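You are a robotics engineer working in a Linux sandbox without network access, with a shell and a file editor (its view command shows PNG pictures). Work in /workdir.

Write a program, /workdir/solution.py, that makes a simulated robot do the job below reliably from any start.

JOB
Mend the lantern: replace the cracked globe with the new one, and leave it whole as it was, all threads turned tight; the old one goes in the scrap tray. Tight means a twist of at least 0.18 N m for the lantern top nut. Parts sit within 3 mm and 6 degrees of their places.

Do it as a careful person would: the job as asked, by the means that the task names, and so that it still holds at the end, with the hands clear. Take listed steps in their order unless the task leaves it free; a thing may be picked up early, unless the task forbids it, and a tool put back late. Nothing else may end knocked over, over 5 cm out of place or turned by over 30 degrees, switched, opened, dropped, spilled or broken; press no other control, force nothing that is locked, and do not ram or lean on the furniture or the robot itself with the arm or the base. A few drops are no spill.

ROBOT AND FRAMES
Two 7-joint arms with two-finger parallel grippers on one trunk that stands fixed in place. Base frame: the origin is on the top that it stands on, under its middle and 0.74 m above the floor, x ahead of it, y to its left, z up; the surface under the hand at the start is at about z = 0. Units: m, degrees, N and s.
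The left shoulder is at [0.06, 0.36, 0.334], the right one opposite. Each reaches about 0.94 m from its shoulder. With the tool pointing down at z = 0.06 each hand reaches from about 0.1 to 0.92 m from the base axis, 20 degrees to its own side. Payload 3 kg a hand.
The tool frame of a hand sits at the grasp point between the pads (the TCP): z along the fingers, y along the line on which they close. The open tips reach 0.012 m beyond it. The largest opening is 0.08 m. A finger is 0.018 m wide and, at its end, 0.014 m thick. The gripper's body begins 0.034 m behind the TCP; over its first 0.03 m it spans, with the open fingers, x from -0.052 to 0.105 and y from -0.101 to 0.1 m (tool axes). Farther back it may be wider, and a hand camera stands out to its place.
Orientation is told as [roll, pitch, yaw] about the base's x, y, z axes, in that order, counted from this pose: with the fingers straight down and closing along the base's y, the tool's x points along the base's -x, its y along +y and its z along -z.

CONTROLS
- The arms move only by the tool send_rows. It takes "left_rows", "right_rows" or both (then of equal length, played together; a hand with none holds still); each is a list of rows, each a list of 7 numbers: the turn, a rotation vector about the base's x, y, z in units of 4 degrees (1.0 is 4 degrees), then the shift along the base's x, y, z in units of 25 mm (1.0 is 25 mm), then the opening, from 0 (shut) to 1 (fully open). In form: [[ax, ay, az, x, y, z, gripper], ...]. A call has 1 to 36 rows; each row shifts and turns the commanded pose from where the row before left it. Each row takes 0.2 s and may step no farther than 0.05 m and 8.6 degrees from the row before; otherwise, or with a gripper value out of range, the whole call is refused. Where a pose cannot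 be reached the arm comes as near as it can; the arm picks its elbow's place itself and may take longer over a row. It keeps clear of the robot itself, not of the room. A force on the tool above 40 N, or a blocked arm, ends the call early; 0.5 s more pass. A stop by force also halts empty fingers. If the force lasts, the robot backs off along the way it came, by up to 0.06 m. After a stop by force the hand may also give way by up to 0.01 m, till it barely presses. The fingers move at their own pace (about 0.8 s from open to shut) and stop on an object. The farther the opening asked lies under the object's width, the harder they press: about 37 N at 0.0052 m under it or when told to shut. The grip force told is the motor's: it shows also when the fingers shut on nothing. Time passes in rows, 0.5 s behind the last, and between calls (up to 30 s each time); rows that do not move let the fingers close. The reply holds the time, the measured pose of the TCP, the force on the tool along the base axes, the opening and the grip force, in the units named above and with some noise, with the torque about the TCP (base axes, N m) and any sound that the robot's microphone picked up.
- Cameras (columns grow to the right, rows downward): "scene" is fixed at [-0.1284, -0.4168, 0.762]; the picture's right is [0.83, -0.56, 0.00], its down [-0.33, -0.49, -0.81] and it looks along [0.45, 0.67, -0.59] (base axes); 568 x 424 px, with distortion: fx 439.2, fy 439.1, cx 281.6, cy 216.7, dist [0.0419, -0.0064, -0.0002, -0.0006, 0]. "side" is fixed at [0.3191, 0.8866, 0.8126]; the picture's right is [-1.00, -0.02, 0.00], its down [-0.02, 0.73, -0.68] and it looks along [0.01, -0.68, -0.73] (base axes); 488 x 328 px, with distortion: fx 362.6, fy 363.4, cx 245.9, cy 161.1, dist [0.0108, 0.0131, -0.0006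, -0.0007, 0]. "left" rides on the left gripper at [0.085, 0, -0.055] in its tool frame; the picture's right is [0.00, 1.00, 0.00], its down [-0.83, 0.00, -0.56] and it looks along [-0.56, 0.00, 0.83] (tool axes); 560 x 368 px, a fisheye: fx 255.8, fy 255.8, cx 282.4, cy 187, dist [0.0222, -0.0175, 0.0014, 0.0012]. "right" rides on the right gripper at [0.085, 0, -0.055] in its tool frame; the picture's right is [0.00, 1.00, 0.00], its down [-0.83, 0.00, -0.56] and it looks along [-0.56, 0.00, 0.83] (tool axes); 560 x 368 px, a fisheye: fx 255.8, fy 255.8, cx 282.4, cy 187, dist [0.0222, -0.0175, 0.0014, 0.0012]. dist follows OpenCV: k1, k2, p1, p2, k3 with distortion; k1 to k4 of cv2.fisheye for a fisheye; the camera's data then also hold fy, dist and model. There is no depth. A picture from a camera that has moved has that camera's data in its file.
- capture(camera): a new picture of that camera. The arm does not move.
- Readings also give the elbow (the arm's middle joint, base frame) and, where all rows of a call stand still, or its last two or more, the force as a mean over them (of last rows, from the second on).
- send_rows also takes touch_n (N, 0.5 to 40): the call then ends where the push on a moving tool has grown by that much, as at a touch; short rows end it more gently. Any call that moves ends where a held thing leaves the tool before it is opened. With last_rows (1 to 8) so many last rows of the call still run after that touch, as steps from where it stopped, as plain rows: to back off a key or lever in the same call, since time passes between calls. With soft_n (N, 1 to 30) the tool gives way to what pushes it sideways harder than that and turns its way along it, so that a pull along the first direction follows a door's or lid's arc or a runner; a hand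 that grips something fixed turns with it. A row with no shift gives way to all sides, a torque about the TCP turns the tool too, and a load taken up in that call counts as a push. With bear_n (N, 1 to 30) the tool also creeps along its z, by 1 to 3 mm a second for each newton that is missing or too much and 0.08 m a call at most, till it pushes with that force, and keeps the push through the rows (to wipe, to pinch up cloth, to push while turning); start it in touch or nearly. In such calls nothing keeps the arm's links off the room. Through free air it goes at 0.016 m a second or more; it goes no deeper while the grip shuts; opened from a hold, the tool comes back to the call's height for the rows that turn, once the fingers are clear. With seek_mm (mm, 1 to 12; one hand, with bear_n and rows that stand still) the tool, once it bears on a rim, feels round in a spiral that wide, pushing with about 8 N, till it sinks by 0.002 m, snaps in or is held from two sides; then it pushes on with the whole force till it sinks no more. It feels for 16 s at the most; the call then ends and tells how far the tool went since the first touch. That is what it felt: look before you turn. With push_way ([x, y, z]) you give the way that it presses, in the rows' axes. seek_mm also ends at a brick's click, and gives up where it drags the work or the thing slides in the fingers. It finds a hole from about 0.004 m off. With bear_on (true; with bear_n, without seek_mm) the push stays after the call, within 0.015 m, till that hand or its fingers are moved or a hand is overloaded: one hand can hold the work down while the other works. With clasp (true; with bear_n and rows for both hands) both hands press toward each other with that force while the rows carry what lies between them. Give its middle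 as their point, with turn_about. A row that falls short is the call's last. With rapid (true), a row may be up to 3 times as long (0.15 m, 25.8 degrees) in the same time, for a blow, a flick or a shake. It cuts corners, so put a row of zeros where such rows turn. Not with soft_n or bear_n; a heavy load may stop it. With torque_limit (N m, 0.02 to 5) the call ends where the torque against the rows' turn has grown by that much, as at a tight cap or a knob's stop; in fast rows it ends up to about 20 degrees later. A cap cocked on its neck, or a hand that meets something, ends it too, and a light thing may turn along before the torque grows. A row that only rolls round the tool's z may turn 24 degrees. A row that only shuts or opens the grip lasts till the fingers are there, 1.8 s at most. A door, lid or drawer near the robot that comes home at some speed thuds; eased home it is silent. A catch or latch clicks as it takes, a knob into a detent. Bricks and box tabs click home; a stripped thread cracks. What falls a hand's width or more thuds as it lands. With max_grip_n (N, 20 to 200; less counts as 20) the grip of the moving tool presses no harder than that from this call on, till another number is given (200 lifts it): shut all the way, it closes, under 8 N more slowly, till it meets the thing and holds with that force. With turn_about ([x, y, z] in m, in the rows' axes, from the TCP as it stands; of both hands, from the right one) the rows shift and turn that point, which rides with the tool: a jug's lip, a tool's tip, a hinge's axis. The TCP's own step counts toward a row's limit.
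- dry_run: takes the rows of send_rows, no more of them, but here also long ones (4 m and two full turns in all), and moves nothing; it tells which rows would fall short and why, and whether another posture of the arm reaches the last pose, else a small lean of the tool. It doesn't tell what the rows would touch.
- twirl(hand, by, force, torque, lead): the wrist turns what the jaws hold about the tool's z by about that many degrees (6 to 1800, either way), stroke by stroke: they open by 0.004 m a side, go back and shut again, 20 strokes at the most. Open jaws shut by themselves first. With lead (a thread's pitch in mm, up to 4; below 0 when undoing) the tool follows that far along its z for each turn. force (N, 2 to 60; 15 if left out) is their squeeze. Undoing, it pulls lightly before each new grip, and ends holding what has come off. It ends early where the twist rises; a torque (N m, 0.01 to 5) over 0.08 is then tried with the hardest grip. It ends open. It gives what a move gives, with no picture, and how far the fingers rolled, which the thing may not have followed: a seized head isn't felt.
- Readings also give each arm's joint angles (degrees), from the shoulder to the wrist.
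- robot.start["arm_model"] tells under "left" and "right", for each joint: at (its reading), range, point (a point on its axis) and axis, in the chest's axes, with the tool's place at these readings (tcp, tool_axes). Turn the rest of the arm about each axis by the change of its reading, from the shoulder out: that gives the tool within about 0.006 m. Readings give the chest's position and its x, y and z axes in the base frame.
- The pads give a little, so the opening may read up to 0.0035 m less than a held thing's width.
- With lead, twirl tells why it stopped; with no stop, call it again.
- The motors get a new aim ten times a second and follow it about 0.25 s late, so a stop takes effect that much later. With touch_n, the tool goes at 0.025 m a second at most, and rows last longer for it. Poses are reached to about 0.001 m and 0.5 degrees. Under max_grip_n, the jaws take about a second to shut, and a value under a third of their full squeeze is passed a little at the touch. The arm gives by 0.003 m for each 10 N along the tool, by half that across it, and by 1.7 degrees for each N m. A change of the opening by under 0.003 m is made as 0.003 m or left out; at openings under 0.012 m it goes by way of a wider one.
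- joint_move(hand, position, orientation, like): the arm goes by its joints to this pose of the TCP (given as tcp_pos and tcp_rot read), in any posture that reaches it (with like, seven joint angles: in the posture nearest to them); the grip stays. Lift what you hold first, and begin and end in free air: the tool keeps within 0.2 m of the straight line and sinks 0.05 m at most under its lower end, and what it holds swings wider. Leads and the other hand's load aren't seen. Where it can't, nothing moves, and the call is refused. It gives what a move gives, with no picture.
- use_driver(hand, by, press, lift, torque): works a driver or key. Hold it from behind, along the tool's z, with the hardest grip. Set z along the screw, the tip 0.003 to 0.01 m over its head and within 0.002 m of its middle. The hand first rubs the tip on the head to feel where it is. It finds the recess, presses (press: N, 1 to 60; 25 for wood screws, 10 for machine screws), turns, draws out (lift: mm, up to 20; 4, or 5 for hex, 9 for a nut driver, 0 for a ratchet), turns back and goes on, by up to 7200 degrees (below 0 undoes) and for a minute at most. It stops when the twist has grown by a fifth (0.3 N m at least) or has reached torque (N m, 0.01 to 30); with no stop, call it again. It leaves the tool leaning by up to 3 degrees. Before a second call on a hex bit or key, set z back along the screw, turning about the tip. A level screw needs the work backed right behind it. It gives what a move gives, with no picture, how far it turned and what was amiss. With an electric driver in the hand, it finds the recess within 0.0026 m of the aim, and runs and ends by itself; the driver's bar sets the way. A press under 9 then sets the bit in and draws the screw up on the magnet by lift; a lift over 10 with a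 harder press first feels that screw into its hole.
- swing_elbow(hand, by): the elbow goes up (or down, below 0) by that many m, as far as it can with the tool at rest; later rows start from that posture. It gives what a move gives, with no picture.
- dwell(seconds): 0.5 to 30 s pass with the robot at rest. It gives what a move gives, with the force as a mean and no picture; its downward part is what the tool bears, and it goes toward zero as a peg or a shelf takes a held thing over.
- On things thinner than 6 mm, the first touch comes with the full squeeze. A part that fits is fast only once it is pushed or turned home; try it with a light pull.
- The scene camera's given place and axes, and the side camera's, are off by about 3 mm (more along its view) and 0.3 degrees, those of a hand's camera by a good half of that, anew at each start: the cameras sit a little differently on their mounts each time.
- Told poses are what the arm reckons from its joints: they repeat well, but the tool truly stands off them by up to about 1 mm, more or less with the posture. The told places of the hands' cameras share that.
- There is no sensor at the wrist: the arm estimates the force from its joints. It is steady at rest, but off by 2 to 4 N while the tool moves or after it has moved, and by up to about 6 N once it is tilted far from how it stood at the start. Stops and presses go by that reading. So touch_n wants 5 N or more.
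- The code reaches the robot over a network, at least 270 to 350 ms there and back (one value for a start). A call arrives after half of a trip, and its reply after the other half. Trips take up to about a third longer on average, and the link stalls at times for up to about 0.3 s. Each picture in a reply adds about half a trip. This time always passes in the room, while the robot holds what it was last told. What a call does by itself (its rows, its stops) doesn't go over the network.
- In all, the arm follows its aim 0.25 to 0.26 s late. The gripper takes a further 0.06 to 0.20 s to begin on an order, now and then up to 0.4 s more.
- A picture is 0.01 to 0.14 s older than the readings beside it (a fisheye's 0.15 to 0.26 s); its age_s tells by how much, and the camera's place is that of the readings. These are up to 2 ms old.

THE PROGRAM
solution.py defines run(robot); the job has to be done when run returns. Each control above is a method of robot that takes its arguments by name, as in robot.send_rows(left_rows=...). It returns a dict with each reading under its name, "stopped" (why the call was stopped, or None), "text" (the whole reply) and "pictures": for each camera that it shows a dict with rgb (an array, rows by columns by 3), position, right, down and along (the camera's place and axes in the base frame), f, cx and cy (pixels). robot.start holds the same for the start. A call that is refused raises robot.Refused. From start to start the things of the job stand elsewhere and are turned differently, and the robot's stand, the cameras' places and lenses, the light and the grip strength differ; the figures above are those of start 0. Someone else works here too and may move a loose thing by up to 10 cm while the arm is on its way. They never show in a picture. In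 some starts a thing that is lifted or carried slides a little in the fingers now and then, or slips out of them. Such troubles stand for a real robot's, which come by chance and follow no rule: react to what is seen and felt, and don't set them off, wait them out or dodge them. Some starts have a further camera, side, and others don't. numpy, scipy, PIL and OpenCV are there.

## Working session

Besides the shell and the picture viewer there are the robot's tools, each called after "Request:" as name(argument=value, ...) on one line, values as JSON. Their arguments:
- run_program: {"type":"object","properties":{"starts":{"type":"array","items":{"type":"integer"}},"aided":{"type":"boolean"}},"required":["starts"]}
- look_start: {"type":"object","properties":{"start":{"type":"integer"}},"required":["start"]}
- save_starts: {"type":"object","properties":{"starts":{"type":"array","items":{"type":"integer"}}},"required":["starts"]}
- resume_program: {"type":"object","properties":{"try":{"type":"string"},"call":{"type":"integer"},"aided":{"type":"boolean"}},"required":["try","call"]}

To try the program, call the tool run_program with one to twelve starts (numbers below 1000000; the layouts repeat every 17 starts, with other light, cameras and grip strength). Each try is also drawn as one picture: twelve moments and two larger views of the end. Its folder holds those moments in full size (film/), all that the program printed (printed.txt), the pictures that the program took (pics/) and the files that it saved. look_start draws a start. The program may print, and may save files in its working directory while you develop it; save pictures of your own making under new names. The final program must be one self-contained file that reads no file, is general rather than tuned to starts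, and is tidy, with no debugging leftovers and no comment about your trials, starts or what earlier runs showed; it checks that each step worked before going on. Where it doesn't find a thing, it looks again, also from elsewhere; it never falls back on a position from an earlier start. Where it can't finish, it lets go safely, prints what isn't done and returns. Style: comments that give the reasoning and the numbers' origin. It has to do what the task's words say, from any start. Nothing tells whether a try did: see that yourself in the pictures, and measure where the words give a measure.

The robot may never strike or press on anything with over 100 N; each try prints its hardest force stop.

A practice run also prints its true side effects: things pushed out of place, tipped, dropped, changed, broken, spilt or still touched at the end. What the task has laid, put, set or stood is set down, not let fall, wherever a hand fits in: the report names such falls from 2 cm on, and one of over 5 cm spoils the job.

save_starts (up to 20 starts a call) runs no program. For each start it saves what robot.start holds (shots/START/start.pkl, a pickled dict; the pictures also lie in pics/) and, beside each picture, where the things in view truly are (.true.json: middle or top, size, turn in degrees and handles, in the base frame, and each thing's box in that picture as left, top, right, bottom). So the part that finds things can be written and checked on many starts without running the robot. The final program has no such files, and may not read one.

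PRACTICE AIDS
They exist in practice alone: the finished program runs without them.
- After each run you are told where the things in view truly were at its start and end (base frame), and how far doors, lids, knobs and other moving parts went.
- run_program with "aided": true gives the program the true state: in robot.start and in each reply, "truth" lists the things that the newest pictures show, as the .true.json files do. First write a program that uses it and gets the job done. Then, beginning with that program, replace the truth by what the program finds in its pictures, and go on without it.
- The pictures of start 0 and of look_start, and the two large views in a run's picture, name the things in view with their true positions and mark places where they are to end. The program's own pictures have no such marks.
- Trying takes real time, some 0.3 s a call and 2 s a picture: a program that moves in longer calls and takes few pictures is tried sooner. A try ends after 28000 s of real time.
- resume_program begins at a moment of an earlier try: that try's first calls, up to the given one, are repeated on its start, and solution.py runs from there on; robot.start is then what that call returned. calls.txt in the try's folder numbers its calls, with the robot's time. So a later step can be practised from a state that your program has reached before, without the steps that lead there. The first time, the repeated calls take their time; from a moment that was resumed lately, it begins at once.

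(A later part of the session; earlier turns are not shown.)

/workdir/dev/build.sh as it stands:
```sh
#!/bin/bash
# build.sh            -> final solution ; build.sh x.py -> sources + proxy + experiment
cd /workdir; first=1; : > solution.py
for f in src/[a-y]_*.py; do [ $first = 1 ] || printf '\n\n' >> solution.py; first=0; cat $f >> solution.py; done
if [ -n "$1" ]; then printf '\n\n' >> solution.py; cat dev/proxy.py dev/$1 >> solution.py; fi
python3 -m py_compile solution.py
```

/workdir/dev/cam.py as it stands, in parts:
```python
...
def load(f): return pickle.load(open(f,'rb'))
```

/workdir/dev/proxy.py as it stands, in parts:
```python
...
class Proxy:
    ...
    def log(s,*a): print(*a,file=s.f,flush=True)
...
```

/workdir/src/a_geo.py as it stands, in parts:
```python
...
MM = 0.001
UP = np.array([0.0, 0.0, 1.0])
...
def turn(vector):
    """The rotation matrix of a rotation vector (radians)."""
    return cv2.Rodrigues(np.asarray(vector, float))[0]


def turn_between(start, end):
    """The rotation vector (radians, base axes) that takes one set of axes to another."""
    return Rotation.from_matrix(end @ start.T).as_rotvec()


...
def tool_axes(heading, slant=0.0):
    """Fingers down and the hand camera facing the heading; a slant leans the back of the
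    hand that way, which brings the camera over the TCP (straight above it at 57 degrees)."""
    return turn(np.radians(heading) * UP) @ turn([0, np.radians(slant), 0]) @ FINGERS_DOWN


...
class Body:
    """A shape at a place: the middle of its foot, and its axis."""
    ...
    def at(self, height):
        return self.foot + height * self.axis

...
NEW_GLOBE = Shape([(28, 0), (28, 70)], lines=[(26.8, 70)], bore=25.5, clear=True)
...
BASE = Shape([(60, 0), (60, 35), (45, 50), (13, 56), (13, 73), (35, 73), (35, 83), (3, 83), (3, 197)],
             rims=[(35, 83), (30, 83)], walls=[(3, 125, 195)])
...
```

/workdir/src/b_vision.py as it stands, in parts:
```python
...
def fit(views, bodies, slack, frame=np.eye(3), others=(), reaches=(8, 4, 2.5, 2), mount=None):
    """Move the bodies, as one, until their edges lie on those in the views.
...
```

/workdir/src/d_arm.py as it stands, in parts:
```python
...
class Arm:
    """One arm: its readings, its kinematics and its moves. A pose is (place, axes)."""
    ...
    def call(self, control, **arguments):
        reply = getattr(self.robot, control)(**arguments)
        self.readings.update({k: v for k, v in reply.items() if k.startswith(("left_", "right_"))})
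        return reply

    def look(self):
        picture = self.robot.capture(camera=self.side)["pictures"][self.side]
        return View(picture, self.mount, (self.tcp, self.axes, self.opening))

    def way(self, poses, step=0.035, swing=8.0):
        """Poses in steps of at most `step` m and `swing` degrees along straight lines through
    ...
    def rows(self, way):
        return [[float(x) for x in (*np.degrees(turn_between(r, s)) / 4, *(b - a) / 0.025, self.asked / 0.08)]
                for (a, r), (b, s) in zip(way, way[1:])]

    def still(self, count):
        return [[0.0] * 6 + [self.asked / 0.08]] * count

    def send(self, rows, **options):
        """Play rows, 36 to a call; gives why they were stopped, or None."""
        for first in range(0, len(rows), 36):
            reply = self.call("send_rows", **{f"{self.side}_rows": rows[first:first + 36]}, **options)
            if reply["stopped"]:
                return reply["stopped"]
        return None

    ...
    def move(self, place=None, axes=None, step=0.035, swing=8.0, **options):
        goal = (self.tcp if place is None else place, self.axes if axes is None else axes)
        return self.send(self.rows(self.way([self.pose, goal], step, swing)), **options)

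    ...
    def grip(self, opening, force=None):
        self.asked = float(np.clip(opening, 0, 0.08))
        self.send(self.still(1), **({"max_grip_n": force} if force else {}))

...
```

```bash
cd /workdir; cat src/c_search.py; cat src/d_arm.py
```

```text
def ramp(value, start, end):
    """0 at start, 1 at end, linear between."""
    return np.clip((value - start) / (end - start), 0, 1).astype(np.float32)


def colours(view):
    """Maps (0 to 1) of what each pixel looks like.

    Colours are taken as log(red/green) and log(blue/green) against the blue table in the same
    picture, which cancels shade, exposure and colour cast. The table scatters by about 0.03;
    teal lies near (-0.4, -0.15), yellow near (0.35, -1), grey near (0.2, -0.15), the sooty
    globe near (0.4, -0.35) and glass seen through both walls near (0.07, -0.1).
    """
    if view.colours is None:
        logs = np.log(cv2.GaussianBlur(view.rgb, (0, 0), 1.0) + 4)
        red, blue, bright = logs[..., 0] - logs[..., 1], logs[..., 2] - logs[..., 1], logs[..., 1]
        top = np.stack(np.meshgrid(np.arange(0.1, 0.8, 0.01), np.arange(-0.5, 0.5, 0.01), [0.0]), -1)
        pixels = view.project(top.reshape(-1, 3))
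        u, v = pixels[view.shows(pixels)].astype(int).T
        usual = np.column_stack([red[v, u], blue[v, u], bright[v, u]])
        usual = usual[(usual[:, 1] - usual[:, 0] > 0.15) & (usual[:, 0] > -0.45) & (usual[:, 1] > 0.02)]
        table = np.median(usual, 0) if len(usual) > 30 else (-0.2, 0.15, 4.8)
        red, blue, bright = red - table[0], blue - table[1], bright - table[2]
        # A pale line: bright against both sides, in whichever direction it runs.
        grey = np.log(view.rgb @ np.float32([0.5, 0.4, 0.1]) + 4)
        xx, yy, xy = (ndimage.gaussian_filter(grey, 1.2, order=o) for o in ((0, 2), (2, 0), (1, 1)))
        ridge = np.hypot((xx - yy) / 2, xy) - (xx + yy) / 2
        bluish = ramp(red, 0.14, 0.10) * ramp(red, -0.16, -0.12) * ramp(bright, -0.9, -0.6)
        view.colours = {
            "table": bluish * ramp(np.abs(blue - 0.025), 0.10, 0.07) * ramp(red, 0.09, 0.06),
            "teal": ramp(red, -0.08, -0.16) * ramp(blue, -0.02, -0.07),
            "yellow": ramp(blue, -0.4, -0.55) * ramp(red, 0.05, 0.15) * ramp(red + 0.5 * blue, 0.25, 0.1),
            "grey": ramp(red, 0.08, 0.13) * ramp(red, 0.38, 0.3) * ramp(blue, -0.36, -0.28),
            "soot": ramp(red, 0.1, 0.2) * ramp(blue, -0.08, -0.15) * ramp(bright, 0.1, -0.15),
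            "glass": bluish * ramp(blue, -0.03, -0.06) * ramp(bright, -0.1, 0.05),
            "line": ramp(ridge, 0.004, 0.016) * cv2.erode(bluish, np.ones((3, 3))),
        }
    return view.colours


class Plan:
    """A square grid on the table, for looking at pictures as if from straight above."""

    def __init__(self, centre=(0.4, 0.0), half=0.65, cell=2.5 * MM):
        steps = np.arange(-half, half + cell / 2, cell)
        self.cell = cell
        self.xy = np.stack(np.meshgrid(centre[0] + steps, centre[1] + steps, indexing="ij"), -1)

    def points(self, height):
        return np.concatenate([self.xy, np.full_like(self.xy[..., :1], height)], -1)

    def lay_out(self, view, cue, height):
        """The cue as it lies on the level plane at this height, and where that plane shows."""
        pixels = view.project(self.points(height))
        shown = view.shows(pixels)
        return sample(colours(view)[cue], pixels) * shown, shown.astype(np.float32)

    def ring_mean(self, image, inner, outer):
        """For each cell, the image's mean between two radii round it."""
        steps = np.arange(-int(outer / self.cell) - 1, int(outer / self.cell) + 2) * self.cell
        radius = np.hypot(*np.meshgrid(steps, steps))
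        kernel = ramp(radius, outer + self.cell / 2, outer - self.cell / 2)
        if inner > 0:
            kernel *= ramp(radius, inner - self.cell / 2, inner + self.cell / 2)
        return cv2.filter2D(image, -1, kernel / kernel.sum(), borderType=cv2.BORDER_CONSTANT)

    def score(self, views, pattern):
        """How well each cell matches a pattern of (cue, height, inner, outer radius, weight).

        The better half of the views that show a cell count, so a thing may be hidden in some.
        """
        scores = []
        for view in views:
            total, laid = 0.0, {}
            for cue, height, inner, outer, weight in pattern:
                if (cue, height) not in laid:
                    laid[cue, height] = self.lay_out(view, cue, height)
                total = total + weight * self.ring_mean(laid[cue, height][0], inner, outer)
            shown = np.min([shown for _, shown in laid.values()], 0)
            scores.append(np.where(shown > 0, total, -9.0))
        scores = -np.sort(-np.array(scores), 0)
        counted = np.maximum(((scores > -9).sum(0) + 1) // 2, 1)
        return np.take_along_axis(np.cumsum(scores, 0), counted[None] - 1, 0)[0] / counted

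    def peaks(self, score, least, most=4):
        """The best places as (score, point on the table), at least 25 mm apart."""
        score, found = score.copy(), []
        while len(found) < most and score.max() > least:
            cell = np.unravel_index(score.argmax(), score.shape)
            found.append((score[cell], np.r_[self.xy[cell], 0.0]))
            score[np.linalg.norm(self.xy - self.xy[cell], axis=-1) < 25 * MM] = -9
        return found


def find_tray(views):
    """The scrap tray (yellow, 150 x 130 mm, its rim 30 mm high) as (middle, heading of its
    long side), or None. At the rim's height every view shows it whole, with some outer wall
    added on the near side; what most views agree on is the rim's rectangle."""
    plan = Plan()
    laid = [plan.lay_out(view, "yellow", 0.03) for view in views]
    agreed = sum(image for image, _ in laid) > 0.55 * np.maximum(sum(shown for _, shown in laid), 1)
    labels, count = ndimage.label(ndimage.binary_fill_holes(ndimage.binary_opening(agreed, iterations=2)))
    best, least = None, 0.05
    for label in range(1, count + 1):
        (x, y), sides, angle = cv2.minAreaRect(plan.xy[labels == label].astype(np.float32))
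        misfit = abs(max(sides) - 0.15) + abs(min(sides) - 0.13)
        if misfit < least:
            best, least = (np.array([x, y, 0.0]), angle + 90 * (sides[1] > sides[0])), misfit
    return best


class Room:
    """Where the space over the table is free, by carving: whatever a camera sees the bare
    table through is empty, and the rest, up to TALLEST, counts as solid."""

    CELL = 0.0125
    TALLEST = 0.28   # the leaflet, the tallest thing on the table, is 0.265 m high

    def __init__(self):
        self.corner = np.array([-0.2, -0.75, 2 * MM])
        shape = (96, 121, 32)
        self.points = self.corner + self.CELL * np.stack(np.indices(shape), -1)
        self.solid = self.points[..., 2] < self.TALLEST
        self.gaps = None

    def carve(self, view):
        table = cv2.erode(colours(view)["table"], np.ones((3, 3)))
        points = self.points[self.solid]
        pixels = view.project(points)
        empty = view.shows(pixels) & (sample(table, pixels) > 0.8)
        empty[empty] = ~view.behind_hand(points[empty])
        self.solid[self.solid] = ~empty
        self.gaps = None

    def forget(self, middle, radius):
        """Clear the column over a thing that is kept track of by itself."""
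        self.solid[np.linalg.norm(self.points[..., :2] - middle[:2], axis=-1) < radius] = False
        self.gaps = None

    def gap(self, points):
        """The distance from these points to anything solid."""
        if self.gaps is None:
            # Things stand on the table and overhang by 45 degrees at most; what floats
            # above that is only space that no picture covered.
            standing = self.solid.copy()
            for layer in range(1, standing.shape[2]):
                standing[..., layer] &= ndimage.binary_dilation(standing[..., layer - 1], np.ones((3, 3)))
            self.gaps = (ndimage.distance_transform_edt(~standing) - 0.5) * self.CELL
        cells = np.moveaxis((points - self.corner) / self.CELL, -1, 0)
        above = np.maximum(points[..., 2] - self.points[0, 0, -1, 2], 0)
        return ndimage.map_coordinates(self.gaps, cells, order=1, mode="nearest") + above
class Unfinished(Exception):
    """A step cannot be done."""


def hand_spheres(opening):
    """The hand and flange as spheres (x, y, z, radius in the tool's frame): the task's
    figures, filled in from pictures of one hand taken with the other."""
    half = opening / 2 / MM
    spheres = [(-40, 0, -50, 20), (-40, 0, -75, 20), (90, 0, -60, 26), (55, 0, -75, 15),   # cameras
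               (0, 0, -120, 48), (0, 0, -160, 50), (0, 65, -150, 38), (0, 0, -210, 55), (0, 0, -255, 55)]
    spheres += [(0, y, -55, 23) for y in range(-80, 81, 20)] + [(0, y, -80, 31) for y in range(-72, 73, 36)]
    for side in (-1, 1):
        spheres += [(0, side * (half + 7), 3, 9), (0, side * (half + 17), -18, 12)]
    return np.array(spheres, float) * MM


class Arm:
    """One arm: its readings, its kinematics and its moves. A pose is (place, axes)."""

    def __init__(self, robot, readings, side):
        self.robot, self.readings, self.side = robot, readings, side
        self.mount = Mount()
        self.asked = 0.08   # the opening last asked for
        model = readings["arm_model"][side]
        chest, axes = np.array(readings["chest position"]), np.array(readings["chest axes"]).T
        self.rest, self.limits = np.radians(model["at"]), np.radians(model["range"])
        self.pivots = chest + np.array(model["point"]) @ axes.T
        self.hinges = np.array([unit(axes @ axis) for axis in np.array(model["axis"])])
        self.rest_tcp = chest + axes @ model["tcp"]
        self.rest_axes = Rotation.from_matrix(axes @ np.array(model["tool_axes"]).T).as_matrix()
        self.shoulder = self.pivots[1]
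        # The two arms' joints count in mirrored senses. "Twist" is the hand's heading against
        # the arm's own; the last joint allows some 165 degrees to either side of mid_twist.
        self.sense = np.sign(self.hinges[0, 2])
        self.mid_twist = -self.sense * np.degrees(self.limits[6].mean())

    def reading(self, name):
        return np.array(self.readings[f"{self.side}_{name}"], float)

    @property
    def tcp(self):
        return self.reading("tcp_pos")

    @property
    def axes(self):
        return Rotation.from_euler("xyz", self.reading("tcp_rot"), degrees=True).as_matrix() @ FINGERS_DOWN

    @property
    def pose(self):
        return self.tcp, self.axes

    @property
    def opening(self):
        return float(self.reading("grip_width"))

    @property
    def joints(self):
        return np.radians(self.reading("joint angles"))

    def bearing(self, place):
        return heading_of(place - self.shoulder)

    def twist(self, place, axes):
        twist = heading_of(axes[:, 1]) - 90 - self.bearing(place)
        return (twist - self.mid_twist + 180) % 360 - 180 + self.mid_twist

    def forward(self, joints):
        """The TCP, its axes, and each joint's point and axis at these joint angles."""
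        axes, shift = np.eye(3), np.zeros(3)
        pivots, hinges = np.empty((7, 3)), np.empty((7, 3))
        for i in range(7):
            pivots[i], hinges[i] = axes @ self.pivots[i] + shift, axes @ self.hinges[i]
            axes = axes @ turn(self.hinges[i] * (joints[i] - self.rest[i]))
            shift = pivots[i] - axes @ self.pivots[i]
        return axes @ self.rest_tcp + shift, axes @ self.rest_axes, pivots, hinges

    def inverse(self, place, axes, joints=None):
        """Joint angles for a pose, by damped steps from the given ones or from elbow up, and
        the least room left to a joint's end in degrees (-1 if the pose is not reached)."""
        if joints is None:
            joints = np.radians([self.sense * self.bearing(place), 15, 0, 110, 0, 55,
                                 -self.sense * self.twist(place, axes)])
        for _ in range(25):
            tcp, reached, pivots, hinges = self.forward(joints)
            miss = np.r_[place - tcp, 0.3 * turn_between(reached, axes)]
            if np.linalg.norm(miss) < MM:
                return joints, np.degrees(np.abs(self.limits - joints[:, None]).min())
            jacobian = np.vstack([np.cross(hinges, tcp - pivots).T, 0.3 * hinges.T])
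            step = jacobian.T @ np.linalg.solve(jacobian @ jacobian.T + 2e-4 * np.eye(6), miss)
            joints = np.clip(joints + step * min(1, 0.4 / np.abs(step).max()), *self.limits.T)
        return joints, -1.0

    def link_spheres(self, joints, upper_arm=False):
        """The wrist and forearm (and the upper arm) as spheres, by the links' width in pictures."""
        _, _, pivots, _ = self.forward(joints)
        shoulder, elbow, wrist = pivots[1], pivots[3], pivots[5]
        middles = list(np.linspace(wrist, elbow, 5)) + (list(np.linspace(shoulder, elbow, 4)) if upper_arm else [])
        return np.column_stack([middles, np.full(len(middles), 0.08)])

    def call(self, control, **arguments):
        reply = getattr(self.robot, control)(**arguments)
        self.readings.update({k: v for k, v in reply.items() if k.startswith(("left_", "right_"))})
        return reply

    def look(self):
        picture = self.robot.capture(camera=self.side)["pictures"][self.side]
        return View(picture, self.mount, (self.tcp, self.axes, self.opening))

    def way(self, poses, step=0.035, swing=8.0):
        """Poses in steps of at most `step` m and `swing` degrees along straight lines through
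        the given ones. The hand turns about the vertical the way its last joint allows."""
        way = [poses[0]]
        for (a, from_axes), (b, to_axes) in zip(poses, poses[1:]):
            veer = (self.bearing(b) - self.bearing(a) + 180) % 360 - 180
            spin = np.radians(self.twist(b, to_axes) - self.twist(a, from_axes) + veer) * UP
            if degrees_between(from_axes[:, 0], to_axes[:, 0]) + degrees_between(from_axes[:, 1], to_axes[:, 1]) < 20:
                spin = 0 * UP
            tip = turn_between(from_axes, turn(-spin) @ to_axes)
            count = int(np.ceil(max(np.linalg.norm(b - a) / step, 1e-3,
                                    np.degrees(np.linalg.norm(spin) + np.linalg.norm(tip)) / swing)))
            way += [(a + share * (b - a), turn(share * spin) @ turn(share * tip) @ from_axes)
                    for share in np.arange(1, count + 1) / count]
        return way

    def rows(self, way):
        return [[float(x) for x in (*np.degrees(turn_between(r, s)) / 4, *(b - a) / 0.025, self.asked / 0.08)]
                for (a, r), (b, s) in zip(way, way[1:])]

    def still(self, count):
        return [[0.0] * 6 + [self.asked / 0.08]] * count

    def send(self, rows, **options):
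        """Play rows, 36 to a call; gives why they were stopped, or None."""
        for first in range(0, len(rows), 36):
            reply = self.call("send_rows", **{f"{self.side}_rows": rows[first:first + 36]}, **options)
            if reply["stopped"]:
                return reply["stopped"]
        return None

    def can_follow(self, way):
        """Whether the robot, which also keeps clear of itself, would get all along this way."""
        every = int(np.ceil(len(way) / 35))
        rows = self.rows(way[:-1:every] + way[-1:])
        return "fall short" not in self.robot.dry_run(**{f"{self.side}_rows": rows})["text"]

    def move(self, place=None, axes=None, step=0.035, swing=8.0, **options):
        goal = (self.tcp if place is None else place, self.axes if axes is None else axes)
        return self.send(self.rows(self.way([self.pose, goal], step, swing)), **options)

    def settle(self, place, axes, within=0.25 * MM):
        """Moves land up to 1 mm off, but the readings are good to 0.1 mm: take up the rest."""
        for _ in range(5):
            miss = place - self.tcp
            if np.linalg.norm(miss * [1, 1, 0.4]) < within and np.linalg.norm(turn_between(self.axes, axes)) < 0.008:
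                break
            self.move(place, axes, step=0.01)

    def grip(self, opening, force=None):
        self.asked = float(np.clip(opening, 0, 0.08))
        self.send(self.still(1), **({"max_grip_n": force} if force else {}))

    def raise_elbow(self):
        """Long turns of the wrist draw the elbow sideways; the plans count on it being up."""
        if abs(self.joints[2]) > np.radians(25):
            self.call("swing_elbow", hand=self.side, by=0.2)
```

```bash
cd /workdir; cat dev/proxy.py dev/use.py dev/e7.py dev/t2.py; ls runs
```

```text
# ---- development only: records calls, pictures and truth ----
import pickle as _pk, time as _time
class Proxy:
    def __init__(s,r):
        s._r=r; s.start=r.start; s.Refused=r.Refused; s.truth={}; s.n=0; s.last=dict(r.start); s.f=open('log.txt','w'); s.tag=''; s._note(r.start); s.fresh={}
    def _note(s,rep):
        s.last.update({k:v for k,v in rep.items() if k.startswith(('left_','right_')) or k=='t'})
        s.fresh={th['name']:th for th in (rep.get('truth') or []) if 'centre' in th}
        s.truth.update(s.fresh)
    def log(s,*a): print(*a,file=s.f,flush=True)
    def __getattr__(s,name):
        def f(**k):
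            s.n+=1
            try: rep=getattr(s._r,name)(**k)
            except Exception as e: s.log(s.n,name,'EXC',repr(e)); raise
            s._note(rep); l=s.last
            h=k.get('hand') or k.get('camera') or ('left' if 'left_rows' in k else 'right')
            opts={a:b for a,b in k.items() if not a.endswith('_rows') and a not in('hand','like','position','orientation')}
            extra=' | '.join(x for x in rep['text'].split('\n') if not x.startswith(('left_','right_','chest','t:')) and 'joints allow' not in x)
            if name=='capture':
                _pk.dump(dict(pic=rep['pictures'][h],state={a:b for a,b in l.items() if a not in('pictures','arm_model','truth')},truth=dict(s.truth),fresh=s.fresh),open(f'v{s.n:04d}.pkl','wb'))
                s.log(s.n,'capture',h,{n.split()[-1] if 'globe' not in n else n[:3]:(*[round(x*1e3) for x in t['centre']],int(t['yaw']),t['tilt']) for n,t in s.fresh.items() if n not in('leaflet','potted parsley')})
            elif name=='dry_run': s.log(s.n,'dry',extra[:200])
            else: s.log(s.n,f"t{l['t']}",name,h[0],len(k.get(h+'_rows',[])),opts or '',l[h+'_tcp_pos'],l[h+'_tcp_rot'],'F',l[h+'_force'],'Mz',l[h+'_moment'][2],'w',l[h+'_grip_width'],l[h+'_grip_force'],'q',[round(x) for x in l[h+'_joint angles']],extra[:260])
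            return rep
        return f
np.set_printoptions(precision=2,suppress=True,linewidth=200)
import glob,pickle,os
_src=''.join(open(f).read()+'\n\n' for f in sorted(glob.glob('/workdir/src/[a-y]_*.py')))
exec(compile(_src,'src','exec'),globals())
np.set_printoptions(precision=2,suppress=True,linewidth=200)
def rpy2R(rpy): return Rotation.from_euler('xyz',rpy,degrees=True).as_matrix()@FINGERS_DOWN
def ldv(f,mount=None,h='right'):
    d=pickle.load(open(f,'rb')); s=d['state']
    hand=(np.array(s[h+'_tcp_pos']),rpy2R(s[h+'_tcp_rot']),s[h+'_grip_width']) if h+'_tcp_pos' in s else None
    v=View(d['pic'],mount,hand); v.truth=d['truth']; return v
def overlay(v,bodies,others=(),sc=3,pad=12,reach=2,size=None):
    px=[];fo=[]
    for b in bodies:
        p,w,k=outline_points(v,b,[*bodies,*others])
        if len(p): px.append(v.project(p)); f,a,c=find_edges(v,p,w,k,reach); fo.append((np.linalg.norm(f-px[-1],axis=1)<0.8)&(c>6))
    if not px: return cv2.resize(v.rgb[:,:,::-1].astype(np.uint8),(size or 400,size or 400))
    px=np.concatenate(px); ok=np.concatenate(fo); lo=np.maximum(px.min(0)-pad,0).astype(int); hi=(px.max(0)+pad).astype(int)
    im=v.rgb[lo[1]:hi[1],lo[0]:hi[0],::-1].astype(np.uint8)
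    if size: sc=size/max(im.shape[:2])
    im=cv2.resize(im,None,fx=sc,fy=sc,interpolation=cv2.INTER_CUBIC)
    for p,o in zip(px,ok): cv2.circle(im,tuple(np.round(((p-lo+0.5)*sc-0.5)*16).astype(int)),20,(0,255,0) if o else (0,0,255),-1,cv2.LINE_AA,4)
    return im
def tile(ims,cols,out='/workdir/dev/a.png'):
    H=max(i.shape[0] for i in ims); W=max(i.shape[1] for i in ims)
    ims=[cv2.copyMakeBorder(i,0,H-i.shape[0],0,W-i.shape[1],0) for i in ims]
    while len(ims)%cols: ims.append(ims[0]*0)
    cv2.imwrite(out,np.vstack([np.hstack(ims[i:i+cols]) for i in range(0,len(ims),cols)]))
def run(robot):
    r=Proxy(robot); rd=dict(robot.start); a=Arm(r,rd,'right'); rng=np.random.default_rng(0)
    l=Arm(r,rd,'left')
    r.joint_move(hand='left',position=[0.10,0.85,0.42],orientation=[0,0,85],like=[-85,0,0,105,0,75,0])
    for i in range(10):
        p=np.array([0.4,-0.05,0.3])+rng.uniform(-0.08,0.08,3); R=tool_axes(rng.uniform(0,90),45*(i%2))
        a.move(p,R); out=[]
        for k in range(5):
            out.append(((a.tcp-p)*1e3).round(1)); a.move(p,R)
        a.send(a.still(5)); out.append(((a.tcp-p)*1e3).round(1))
        a.move(a.tcp-0.03*UP,None,step=0.003); out.append(((a.tcp-p)*1e3).round(1))
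        print(*out,np.degrees(turn_between(a.axes,R)))
    print(r.dry_run(right_rows=[[0,0,0,1,0,0,1]])['text'])
    print(r.swing_elbow(hand='right',by=0.2)['text'][-200:])
from use import *
import time
PL=[("teal",0.168,0.022,0.04,0.5),("yellow",0.2,0,0.011,0.3),("teal",0.04,0.045,0.055,0.2),("teal",0.168,0.05,0.06,-0.1)]
PG=[("line",0.07,0.0255,0.028,1.0),("line",0.07,0,0.021,-0.7),("line",0.07,0.033,0.04,-0.5)]
PY=[("glass",0.028,0,0.026,1.0),("glass",0.028,0.05,0.06,-1.0)]
ims=[]
for s in (1,2,3,4,5,12):
    st=pickle.load(open(f'../shots/{s}/start.pkl','rb'))
    V=[ldv(f'../runs/007_start{s}/s{i}.pkl',None,'left' if i==0 else 'right') for i in range(5)]; T=V[-1].truth
    t=time.time(); P=Plan()
    fmt=lambda pk,n:[(round(float(a),2),((p[:2]-T[n]['centre'][:2])*1e3).round().tolist()) for a,p in pk]
    print(s,'lantern',fmt(P.peaks(P.score(V,PL),0.2,3),'gas lantern base'))
    print('  globe',fmt(P.peaks(P.score(V,PG),0.1,3),'new globe'),'lying',fmt(P.peaks(P.score(V,PY),0.1,3),'new globe'))
    print('  tray',find_tray(V),T['scrap tray'].get('centre',T['scrap tray'].get('top')),T['scrap tray']['yaw'],'%.1fs'%(time.time()-t))
    r=Room(); t=time.time()
    for v in V+[View(p) for c,p in st['pictures'].items() if c in('scene','side')]: r.carve(v)
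    r.gap(np.zeros((1,3))); H=((r.gaps<0)*r.points[...,2]).max(2)
    im=cv2.applyColorMap((H/0.28*255).astype(np.uint8)[::-1,::-1],cv2.COLORMAP_JET); ims.append(cv2.resize(im,None,fx=4,fy=4,interpolation=0))
tile(ims,3)
002_start0
003_start0
004_start0
005_start0
006_start0
007_start1
007_start12
007_start2
007_start3
007_start4
007_start5
008_start0
```

View /workdir/start0/pics/000_scene.png

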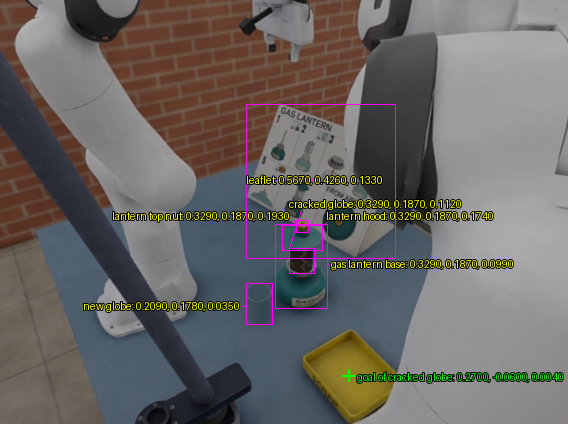

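```bash
cd /workdir; cat dev/e5.py; echo ----; cat dev/e6.py; echo ----; cat dev/t1.py; ls runs/005_start0 runs/006_start0 runs/007_start1; cat shots/0/pics/*scene.true.json | head -c 3000
```

```text
def run(robot):
    b=Bot(robot); h='right'; N=('gas lantern base','cracked globe','new globe')
    c=np.array([0.33,0.187,0]); up=lambda z:np.array([0,0,z])
    b.move(h,c+up(0.28),tool(20,-45),g=1,still=1); b.show(h); b.snap(h,'g2')
    R=tool(20,-45); back=-R[:,2]
    b.move(h,c+up(0.135)+back*0.06,R,still=1); b.show(h); b.snap(h,'g3')
    short(b.move(h,c+up(0.135),R,step=0.005,touch_n=6)); b.show(h); b.snap(h,'g4')
    b.grip(h,0,max_grip_n=20); b.show(h); b.snap(h,'g5'); tr(b,*N)
    b.move(h,c+up(0.275),R,step=0.01,still=1); b.show(h); b.snap(h,'g6'); tr(b,*N)
    t=np.array([0.27,-0.06,0])
    b.move(h,t+up(0.275),R); b.move(h,t+up(0.08),R); b.show(h)
    short(b.move(h,t+up(0.05),step=0.004,touch_n=6)); b.show(h); b.snap(h,'g7'); b.grip(h,0.08); b.move(h,b.p(h)+back*0.06,still=1); b.snap(h,'g8'); tr(b,*N)
    b.move(h,t+up(0.3),tool(45)); b.move(h,c+up(0.3)); b.move(h,c+up(0.2),still=1); b.snap(h,'l1')
    b.move(h,c+up(0.3)); b.move(h,[0.45,-0.1,0.36],tool(-90)); b.show(h)
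    # left hand looks sideways
    short(b.call('joint_move',hand='left',position=[0.45,0.17,0.40],orientation=list(R2rpy(tool(-90,62))))); b.show('left')
    P={'nut':np.array([0.441,0.021,0.0135]),'hood':np.array([0.451,-0.10,0.0255]),'ring':np.array([0.421,-0.22,0.024])}
    for n,p in P.items():
        b.move(h,p+up(0.08),tool(45),g=0.8); b.move(h,p,step=0.01,still=1); b.grip(h,0); 
        b.move(h,[0.45,-0.05,0.36],tool(90)) if 0 else b.move(h,[0.45,-0.05,0.36],tool(90))
        b.move(h,[0.45,0.06,0.36],still=1); b.snap('left',n+'_s1'); b.snap(h,n+'_s1r')
        b.move(h,[0.45,0.08,0.45],still=1); b.snap('left',n+'_s2')
        b.move(h,[0.45,-0.05,0.36]); b.move(h,p+up(0.05),tool(45)); b.move(h,p-up(0.005),step=0.004,touch_n=6); b.grip(h,0.07); b.move(h,p+up(0.08))
----
def run(robot):
    b=Bot(robot); up=lambda z:np.array([0,0,z])
    c=np.array(b.truth['gas lantern base']['centre']); c[2]=0
    b.move('left',[0.42,0.45,0.42],tool(15,-25),still=1); b.snap('left','s0')
    b.move('left',[0.20,0.80,0.45],tool(72)); b.show('left')
    h='right'
    for i,(p,az,t) in enumerate([([0.50,-0.10,0.36],30,-30),([0.27,-0.02,0.36],45,-30),([0.30,0.22,0.36],50,-30),([0.50,0.16,0.38],45,-20)]):
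        b.move(h,p,tool(az,t),still=1); b.show(h); b.snap(h,f's{i+1}')
    az0=np.degrees(np.arctan2(c[1]+0.36,c[0]-0.06))
    b.move(h,c+up(0.30),tool(az0))
    for i,(z,d,t) in enumerate([(0.235,-70,0),(0.235,0,-35),(0.215,20,0),(0.235,110,0),(0.215,190,0),(0.24,140,-30),(0.29,45,0)]):
        b.move(h,c+up(0.26),tool(az0+d,t)); b.move(h,c+up(z),tool(az0+d,t),still=1); b.show(h); b.snap(h,f'c{i}')
----
from use import *
import time
for s in (1,2,3,4,5,12):
    m=Mount(); V=[ldv(f'../runs/007_start{s}/c{i}.pkl',m) for i in range(7)]
    c=np.array(V[0].truth['gas lantern base']['centre'])*[1,1,0]
    B=[Body(HOOD,c+SEAT['hood']*UP),Body(NUT,c+SEAT['nut']*UP)]
    t=time.time()
    f=fit(V,B,[.01,.01,.001,0,0,0],reaches=(12,8,4,2.5,2,2),mount=m)
    print(s,'share %.2f'%f.share,f.count,'pos',(f.body.foot-B[0].foot)*1e3,'mount',m.error[:3]*1e3,np.degrees(m.error[3:]),'sd',f.spread[[0,1,2,6,7,8]]*1e3,'%.1fs'%(time.time()-t))
    print('    per view',*[((fit([v],f.bodies,[.01,.01,.01,0,0,0],reaches=(3,2,2)).body.foot-f.body.foot)*1e3).round(1) for v in V])
    if s==1: tile([overlay(v,f.bodies,size=420) for v in V[:4]],4)
runs/005_start0:
calls.txt
film
film.png
g1.pkl
h1.pkl
h2.pkl
h3.pkl
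h4.pkl
n1.pkl
n2.pkl
n3.pkl
pics
printed.txt
r1.pkl
r2.pkl
r3.pkl
r4.pkl
r5.pkl
solution.py

runs/006_start0:
calls.txt
film
film.png
g2.pkl
g3.pkl
g4.pkl
g5.pkl
g6.pkl
g7.pkl
g8.pkl
hood_s1.pkl
hood_s1r.pkl
hood_s2.pkl
l1.pkl
nut_s1.pkl
nut_s1r.pkl
nut_s2.pkl
pics
printed.txt
ring_s1.pkl
ring_s1r.pkl
ring_s2.pkl
solution.py

runs/007_start1:
c0.pkl
c1.pkl
c2.pkl
c3.pkl
c4.pkl
c5.pkl
c6.pkl
calls.txt
film
film.png
pics
printed.txt
s0.pkl
s1.pkl
s2.pkl
s3.pkl
s4.pkl
solution.py
{"time_s": 0.0, "things": [{"name": "gas lantern base", "centre": [0.329, 0.187, 0.099], "size": [0.12, 0.12, 0.197], "yaw": -11.0, "tilt": 0, "foot_top_z": [0.0, 0.197], "box": [275, 224, 327, 308]}, {"name": "new globe", "centre": [0.209, 0.178, 0.035], "size": [0.056, 0.056, 0.07], "yaw": -62.0, "tilt": 0, "foot_top_z": [0.0, 0.07], "box": [246, 283, 272, 324]}, {"name": "lantern hood", "centre": [0.329, 0.187, 0.174], "size": [0.088, 0.088, 0.025], "yaw": -11.0, "tilt": 0, "foot_top_z": [0.162, 0.187], "box": [282, 225, 322, 250]}, {"name": "lantern top nut", "centre": [0.329, 0.187, 0.193], "size": [0.026, 0.025, 0.013], "yaw": -11.0, "tilt": 0, "foot_top_z": [0.187, 0.2], "box": [296, 220, 308, 232]}, {"name": "cracked globe", "centre": [0.329, 0.187, 0.112], "size": [0.056, 0.056, 0.07], "yaw": -11.0, "tilt": 0, "foot_top_z": [0.077, 0.147], "box": [289, 248, 314, 273]}, {"name": "scrap tray", "top": [0.27, -0.06, 0.004], "size": [0.14, 0.12], "yaw": -90.0}, {"name": "leaflet", "centre": [0.567, 0.426, 0.133], "size": [0.42, 0.193, 0.265], "yaw": -78.0, "tilt": 0, "foot_top_z": [0.0, 0.265], "box": [246, 104, 395, 258]}]}
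```

```bash
cd /workdir; tail -5 runs/006_start0/calls.txt | cut -c1-250; cat dev/lib0.py; tail -30 runs/006_start0/printed.txt | cut -c1-250
```

```text
130 405.9 s send_rows
131 408.5 s send_rows
132 412.3 s send_rows
133 413.6 s send_rows
134 415.0 s send_rows
import numpy as np, pickle, time
from scipy.spatial.transform import Rotation as Rot
R0=np.diag([-1.,1,-1])
def rpy2R(rpy): return Rot.from_euler('xyz',rpy,degrees=True).as_matrix()@R0
def R2rpy(R): return Rot.from_matrix(R@R0.T).as_euler('xyz',degrees=True)
def tool(az,tilt=0,roll=0):
    # az: direction (deg) the camera looks / the fingers lean toward; tilt from straight down
    return Rot.from_euler('z',az,degrees=True).as_matrix()@Rot.from_euler('y',-tilt,degrees=True).as_matrix()@R0@Rot.from_euler('z',roll,degrees=True).as_matrix()
class Bot:
    def __init__(s,robot):
        s.r=robot; s.last=robot.start; s.g={h:min(1,robot.start[h+'_grip_width']/0.08) for h in('left','right')}; s.n=0; s.truth={}
        for h in s.g:
            if robot.start[h+'_grip_force']>5: s.g[h]=0
        s.note(robot.start)
    def note(s,rep):
        if 'left_tcp_pos' in rep: s.last=rep
        t=rep.get('truth')
        if t:
            for th in (t['things'] if isinstance(t,dict) else t): s.truth[th['name']]=th
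        return rep
    def call(s,name,**k):
        return s.note(getattr(s.r,name)(**k))
    def p(s,h): return np.array(s.last[h+'_tcp_pos'])
    def R(s,h): return rpy2R(s.last[h+'_tcp_rot'])
    def rows(s,h,p=None,R=None,g=None,step=0.04,ang=8,p0=None,Ra=None):
        p0=s.p(h) if p0 is None else p0; Ra=s.R(h) if Ra is None else Ra
        d=np.zeros(3) if p is None else np.array(p)-p0
        w=np.zeros(3) if R is None else np.degrees(Rot.from_matrix(R@Ra.T).as_rotvec())
        n=int(max(1,np.ceil(np.linalg.norm(d)/step),np.ceil(np.linalg.norm(w)/ang)))
        if g is not None: s.g[h]=g
        return [[*(w/n/4),*(d/n/0.025),s.g[h]] for _ in range(n)]
    def move(s,h,p=None,R=None,g=None,step=0.04,ang=8,still=0,**k):
        rows=s.rows(h,p,R,g,step,ang)+[[0]*6+[s.g[h]]]*still
        rows=[[float(x) for x in r] for r in rows]
        for i in range(0,len(rows),36):
            rep=s.call('send_rows',**{h+'_rows':rows[i:i+36]},**k)
            if rep['stopped']: print('STOP',rep['stopped']); break
        return rep
    def grip(s,h,w,**k):
        s.g[h]=float(np.clip(w/0.08,0,1))
        return s.call('send_rows',**{h+'_rows':[[0]*6+[s.g[h]]]},**k)
    def snap(s,cam,name=None):
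        rep=s.call('capture',camera=cam); pic=rep['pictures'][cam]
        if name: pickle.dump(dict(pic=pic,state={k:v for k,v in s.last.items() if k!='pictures'},truth=dict(s.truth)),open(f'{name}.pkl','wb'))
        return pic
    def show(s,h,tag=''):
        l=s.last; print(tag,'t',l['t'],h,l[h+'_tcp_pos'],l[h+'_tcp_rot'],'F',l[h+'_force'],'M',l[h+'_moment'],'w',l[h+'_grip_width'],l[h+'_grip_force'],'q',l[h+'_joint angles'])
def short(rep):
    print('   >>',rep['stopped'],'|',' | '.join(l for l in rep['text'].split('\n') if not l.startswith(('left_','right_','chest','t:'))))
def tr(b,*names):
    print('   truth',[(n[-6:],b.truth[n]['centre'],b.truth[n]['yaw'],b.truth[n]['tilt']) for n in names if n in b.truth])
def roll(b,h,deg,per=8,dz=0,still=0,**k):
    n=int(np.ceil(abs(deg)/per)); z=-b.R(h)[:,2]
    rows=[[0,0,deg/n/4,0,0,dz/n/0.025,b.g[h]]]*n+[[0]*6+[b.g[h]]]*still
    return b.call('send_rows',**{h+'_rows':rows},**k)
 t 296.3 right [0.3298, 0.1866, 0.2807] [0.1, 44.9, 20.3] F [-1.0, 0.7, -1.7] M [-0.09, -0.14, 0.22] w 0.08 0.1 q [48.7, 39.0, 9.1, 71.0, 20.7, 106.8, 36.8]
 t 298.4 right [0.3702, 0.2018, 0.1762] [-0.4, 45.2, 19.5] F [0.2, 0.2, -0.9] M [0.13, -0.14, 0.07] w 0.08 0.1 q [48.3, 54.2, 8.3, 59.9, 18.1, 104.1, 34.2]
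   >> None | right joints allow a turn about the tool's z of: [90.0, -280.0]
 t 302.2 right [0.3307, 0.187, 0.1357] [0.0, 44.8, 19.8] F [0.7, 1.5, 0.2] M [-0.14, -0.14, 0.01] w 0.08 0.1 q [49.2, 48.1, 8.7, 76.8, 19.0, 92.8, 31.9]
 t 305.0 right [0.3308, 0.1873, 0.1355] [0.0, 44.8, 20.3] F [0.2, 2.2, 0.0] M [-0.14, -0.05, 0.2] w 0.0552 17.9 q [49.3, 48.4, 8.7, 76.3, 18.7, 93.1, 31.6]
   truth [('n base', [0.33, 0.187, 0.099], -8.0, 0), (' globe', [0.329, 0.187, 0.112], -8.0, 0), (' globe', [0.209, 0.178, 0.035], -62.0, 0)]
 t 309.3 right [0.3294, 0.1869, 0.2758] [0.6, 45.0, 20.2] F [1.3, 1.6, -1.0] M [-0.07, -0.04, 0.07] w 0.0552 17.5 q [47.5, 39.0, 10.6, 72.0, 20.4, 105.7, 37.1]
   truth [('n base', [0.33, 0.187, 0.099], -8.0, 0), (' globe', [0.328, 0.186, 0.252], -8.0, 0), (' globe', [0.209, 0.178, 0.035], -62.0, 0)]
 t 313.9 right [0.2715, -0.0599, 0.0806] [-0.1, 45.0, 19.7] F [0.0, 0.9, 0.5] M [-0.07, -0.21, 0.18] w 0.0552 17.5 q [41.8, 21.3, 4.4, 133.3, 18.3, 68.1, 13.3]
STOP stopped in row 7 (right hand): the force on the tool changed by as much as was asked; the commanded pose now lies on the row's line, as far along as the tool got
   >> stopped in row 7 (right hand): the force on the tool changed by as much as was asked; the commanded pose now lies on the row's line, as far along as the tool got | right joints allow a turn about the tool's z of: [110.0, -280.0] | stopped in ro
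 t 316.1 right [0.2696, -0.0592, 0.0629] [-0.1, 45.0, 19.7] F [-0.4, 1.3, 0.8] M [-0.06, -0.15, 0.32] w 0.0552 17.2 q [41.9, 23.8, 4.6, 133.0, 18.5, 66.0, 12.8]
   truth [('n base', [0.33, 0.187, 0.099], -8.0, 0), (' globe', [0.268, -0.06, 0.039], -8.0, 0), (' globe', [0.209, 0.178, 0.035], -62.0, 0)]
 t 332.6 right [0.4509, -0.0998, 0.3602] [0.0, 0.3, -89.8] F [-1.3, 0.6, -0.1] M [0.07, 0.1, 0.16] w 0.08 0.1 q [11.4, -15.8, 20.7, 130.6, 6.4, 64.2, 118.3]
   >> None | 
 t 336.0 left [0.4497, 0.1697, 0.4002] [0.4, -62.0, -90.4] F [3.6, -0.1, 2.2] M [-0.1, 0.14, -0.3] w 0.08 0.1 q [51.2, -35.0, -39.6, 148.3, 49.9, 53.3, -105.3]
STOP stopped in row 14 (right hand): the force on the tool passed its limit at 40 N (the readings are from after the stop); the commanded pose is now the measured one
STOP stopped in row 14 (right hand): the force on the tool changed by as much as was asked; the commanded pose now lies on the row's line, as far along as the tool got
STOP stopped in row 14 (right hand): the force on the tool changed by as much as was asked; the commanded pose now lies on the row's line, as far along as the tool got
```

View /workdir/runs/006_start0/film.png

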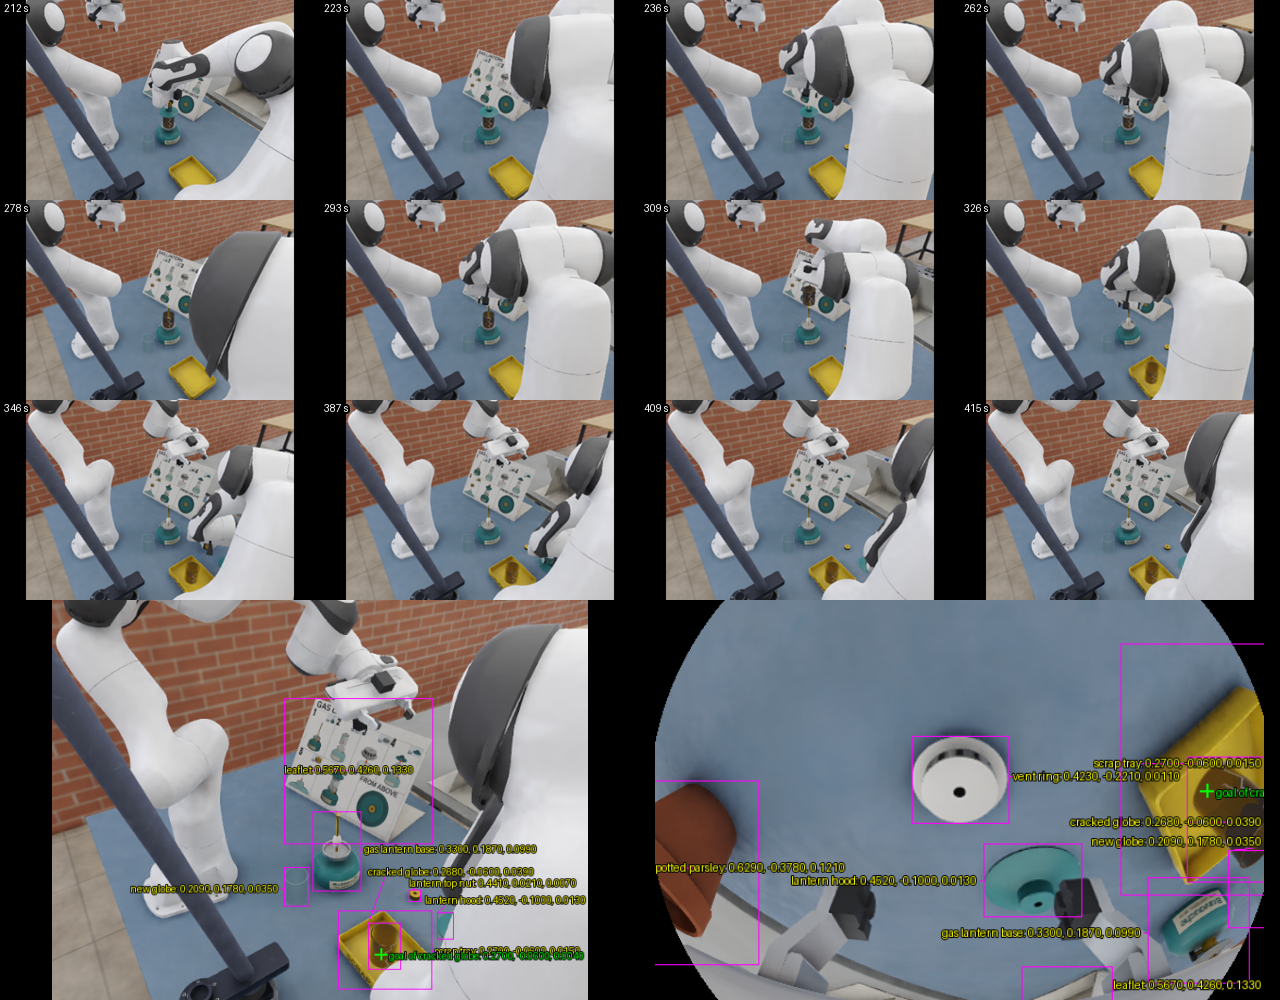

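```bash
cd /workdir; python3 - <<'E'
s=open('src/d_arm.py').read()
s=s.replace('''        self.asked = 0.08   # the opening last asked for
''','''        self.asked = 0.08   # the opening last asked for
        self.aim = self.pose   # the commanded pose, which each row moves on from
''')
s=s.replace('''        self.readings.update({k: v for k, v in reply.items() if k.startswith(("left_", "right_"))})
        return reply
''','''        self.readings.update({k: v for k, v in reply.items() if k.startswith(("left_", "right_"))})
        self.aim = self.pose
        return reply
''')
a=s.index('    def send(self'); b=s.index('    def can_follow')
s=s[:a]+'''    def send(self, rows, **options):
        """Play rows, 36 to a call; gives why they were stopped, or None."""
        for first in range(0, len(rows), 36):
            part, (place, axes) = rows[first:first + 36], self.aim
            reply = self.call("send_rows", **{f"{self.side}_rows": part}, **options)
            if reply["stopped"]:
                return reply["stopped"]
            for row in np.array(part):
                place, axes = place + 0.025 * row[3:6], turn(np.radians(4 * row[:3])) @ axes
            # The hand lands some 0.3 mm to any side of the commanded pose, anew with each
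            # move, so a reading corrects the reckoning only in part.
            if np.linalg.norm(self.tcp - place) < 3 * MM and "bear_n" not in options:
                self.aim = place + 0.2 * (self.tcp - place), turn(0.2 * turn_between(axes, self.axes)) @ axes
        return None

'''+s[b:]
a=s.index('    def move(self'); b=s.index('    def grip')
s=s[:a]+'''    def move(self, place=None, axes=None, step=0.035, swing=8.0, **options):
        goal = (self.aim[0] if place is None else place, self.aim[1] if axes is None else axes)
        return self.send(self.rows(self.way([self.aim, goal], step, swing)), **options)

'''+s[b:]
open('src/d_arm.py','w').write(s)
E
cat > dev/e8.py <<'E'
def run(robot):
    r=Proxy(robot); rd=dict(robot.start); rd['arm_model']=ARM; a=Arm(r,rd,'right')
    r.joint_move(hand='left',position=[0.40,0.45,0.50],orientation=[0,0,0],like=[-17,-20,0,121,0,80,-17])
    r.joint_move(hand='left',position=[0.10,0.85,0.42],orientation=[0,0,85],like=[-85,0,0,105,0,75,0])
    c=np.array([0.330,0.187,0]); g=np.array([0.209,0.178,0.0])
    a.move(a.tcp*[1,1,0]+0.3*UP); a.move(c+0.30*UP,tool_axes(45))
    V=[]
    for z,tw,sl in [(.235,-25,0),(.235,45,35),(.235,65,0),(.235,155,0),(.235,200,0),(.29,90,0)]:
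        a.move(c+z*UP,tool_axes(tw,sl)); a.send(a.still(1)); V.append(a.look())
    f=fit(V,[Body(BASE,c)],[.01,.01,.001,0,0,0],reaches=(12,8,4,2.5,2,2),mount=a.mount); r.log('base',f.share,f.body.foot*1e3,a.mount.error*1e3)
    c=f.body.foot*[1,1,0]
    R=tool_axes(135,45)
    a.move(c+0.3*UP,R); a.move(g+0.3*UP); a.move(g+0.11*UP); a.send(a.still(1)); v=a.look()
    f=fit([v],[Body(NEW_GLOBE,g)],[.01,.01,0,0,0,0]); r.log('globe',f.share,f.body.foot*1e3); g=f.body.foot
    a.move(g+0.11*UP); a.move(g+0.058*UP,step=0.005,touch_n=8); a.grip(0,20); a.move(g+0.12*UP,step=0.01); a.send(a.still(1)); v=a.look()
    f=fit([v],[Body(NEW_GLOBE,a.tcp-0.058*UP)],[.003,.003,.001,0.02,0.02,0]); r.log('held',f.share,(f.body.at(.058)-a.tcp)*1e3,f.body.axis)
    a.move(g+0.28*UP); a.move(c+0.28*UP); a.move(c+0.16*UP,step=0.01); a.send(a.still(1)); a.look()
    a.move(c+0.125*UP,step=0.002,touch_n=6); a.look(); a.grip(0.08); a.send(a.still(1)); a.look()
    a.move(c+0.23*UP); a.send(a.still(1)); a.look()
    a.move(c+0.28*UP,tool_axes(45))
    r.log('c',c*1e3,list(a.mount.error))
E
python3 - <<'E'
import pickle
st=pickle.load(open('/workdir/shots/0/start.pkl','rb'))
print(pickle.load(open('/workdir/runs/006_start0/l1.pkl','rb'))['state'].keys())
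open('/workdir/dev/armmodel.py','w').write('ARM='+repr(st['arm_model'])+'\n')
E
cat dev/armmodel.py dev/e8.py > dev/e8x.py; dev/build.sh e8x.py
```

```text
dict_keys(['stopped', 'text', 't', 'left_tcp_pos', 'left_tcp_rot', 'left_force', 'left_moment', 'left_grip_width', 'left_grip_force', 'left_joint angles', 'left_elbow', 'right_tcp_pos', 'right_tcp_rot', 'right_force', 'right_moment', 'right_grip_width', 'right_grip_force', 'right_joint angles', 'right_elbow', "right joints allow a turn about the tool's z of", 'chest position', 'chest axes', 'truth'])
```

Request:
resume_program(try="006_start0", call=134, aided=true)

```text
start 0: the program ran to its end; ended at 502 s after 49 calls; force stops 1, the hardest at 40 N; side effects: none; picture: runs/009_start0/film.png
truly, at the start (base frame, m): gas lantern base middle [0.329, 0.187, 0.099], turned -11.0 degrees; new globe middle [0.209, 0.178, 0.035], turned -62.0 degrees; lantern hood middle [0.329, 0.187, 0.174], turned -11.0 degrees; lantern top nut middle [0.329, 0.187, 0.193], turned -11.0 degrees; cracked globe middle [0.329, 0.187, 0.112], turned -11.0 degrees; scrap tray top [0.27, -0.06, 0.004], turned -90.0 degrees; leaflet middle [0.567, 0.426, 0.133], turned -78.0 degrees
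truly, at the end (base frame, m): gas lantern base middle [0.33, 0.187, 0.099], turned -8.0 degrees; new globe middle [0.209, 0.178, 0.035], turned -62.0 degrees; vent ring middle [0.423, -0.221, 0.011], turned -6.0 degrees; lantern hood middle [0.452, -0.1, 0.013], turned -7.0 degrees; lantern top nut middle [0.441, 0.021, 0.007], turned -99.0 degrees; cracked globe middle [0.268, -0.06, 0.039], turned -8.0 degrees; scrap tray top [0.27, -0.06, 0.004], turned -90.0 degrees; scrap tray middle [0.27, -0.06, 0.015], turned -90.0 degrees; leaflet middle [0.567, 0.426, 0.133], turned -78.0 degrees
```

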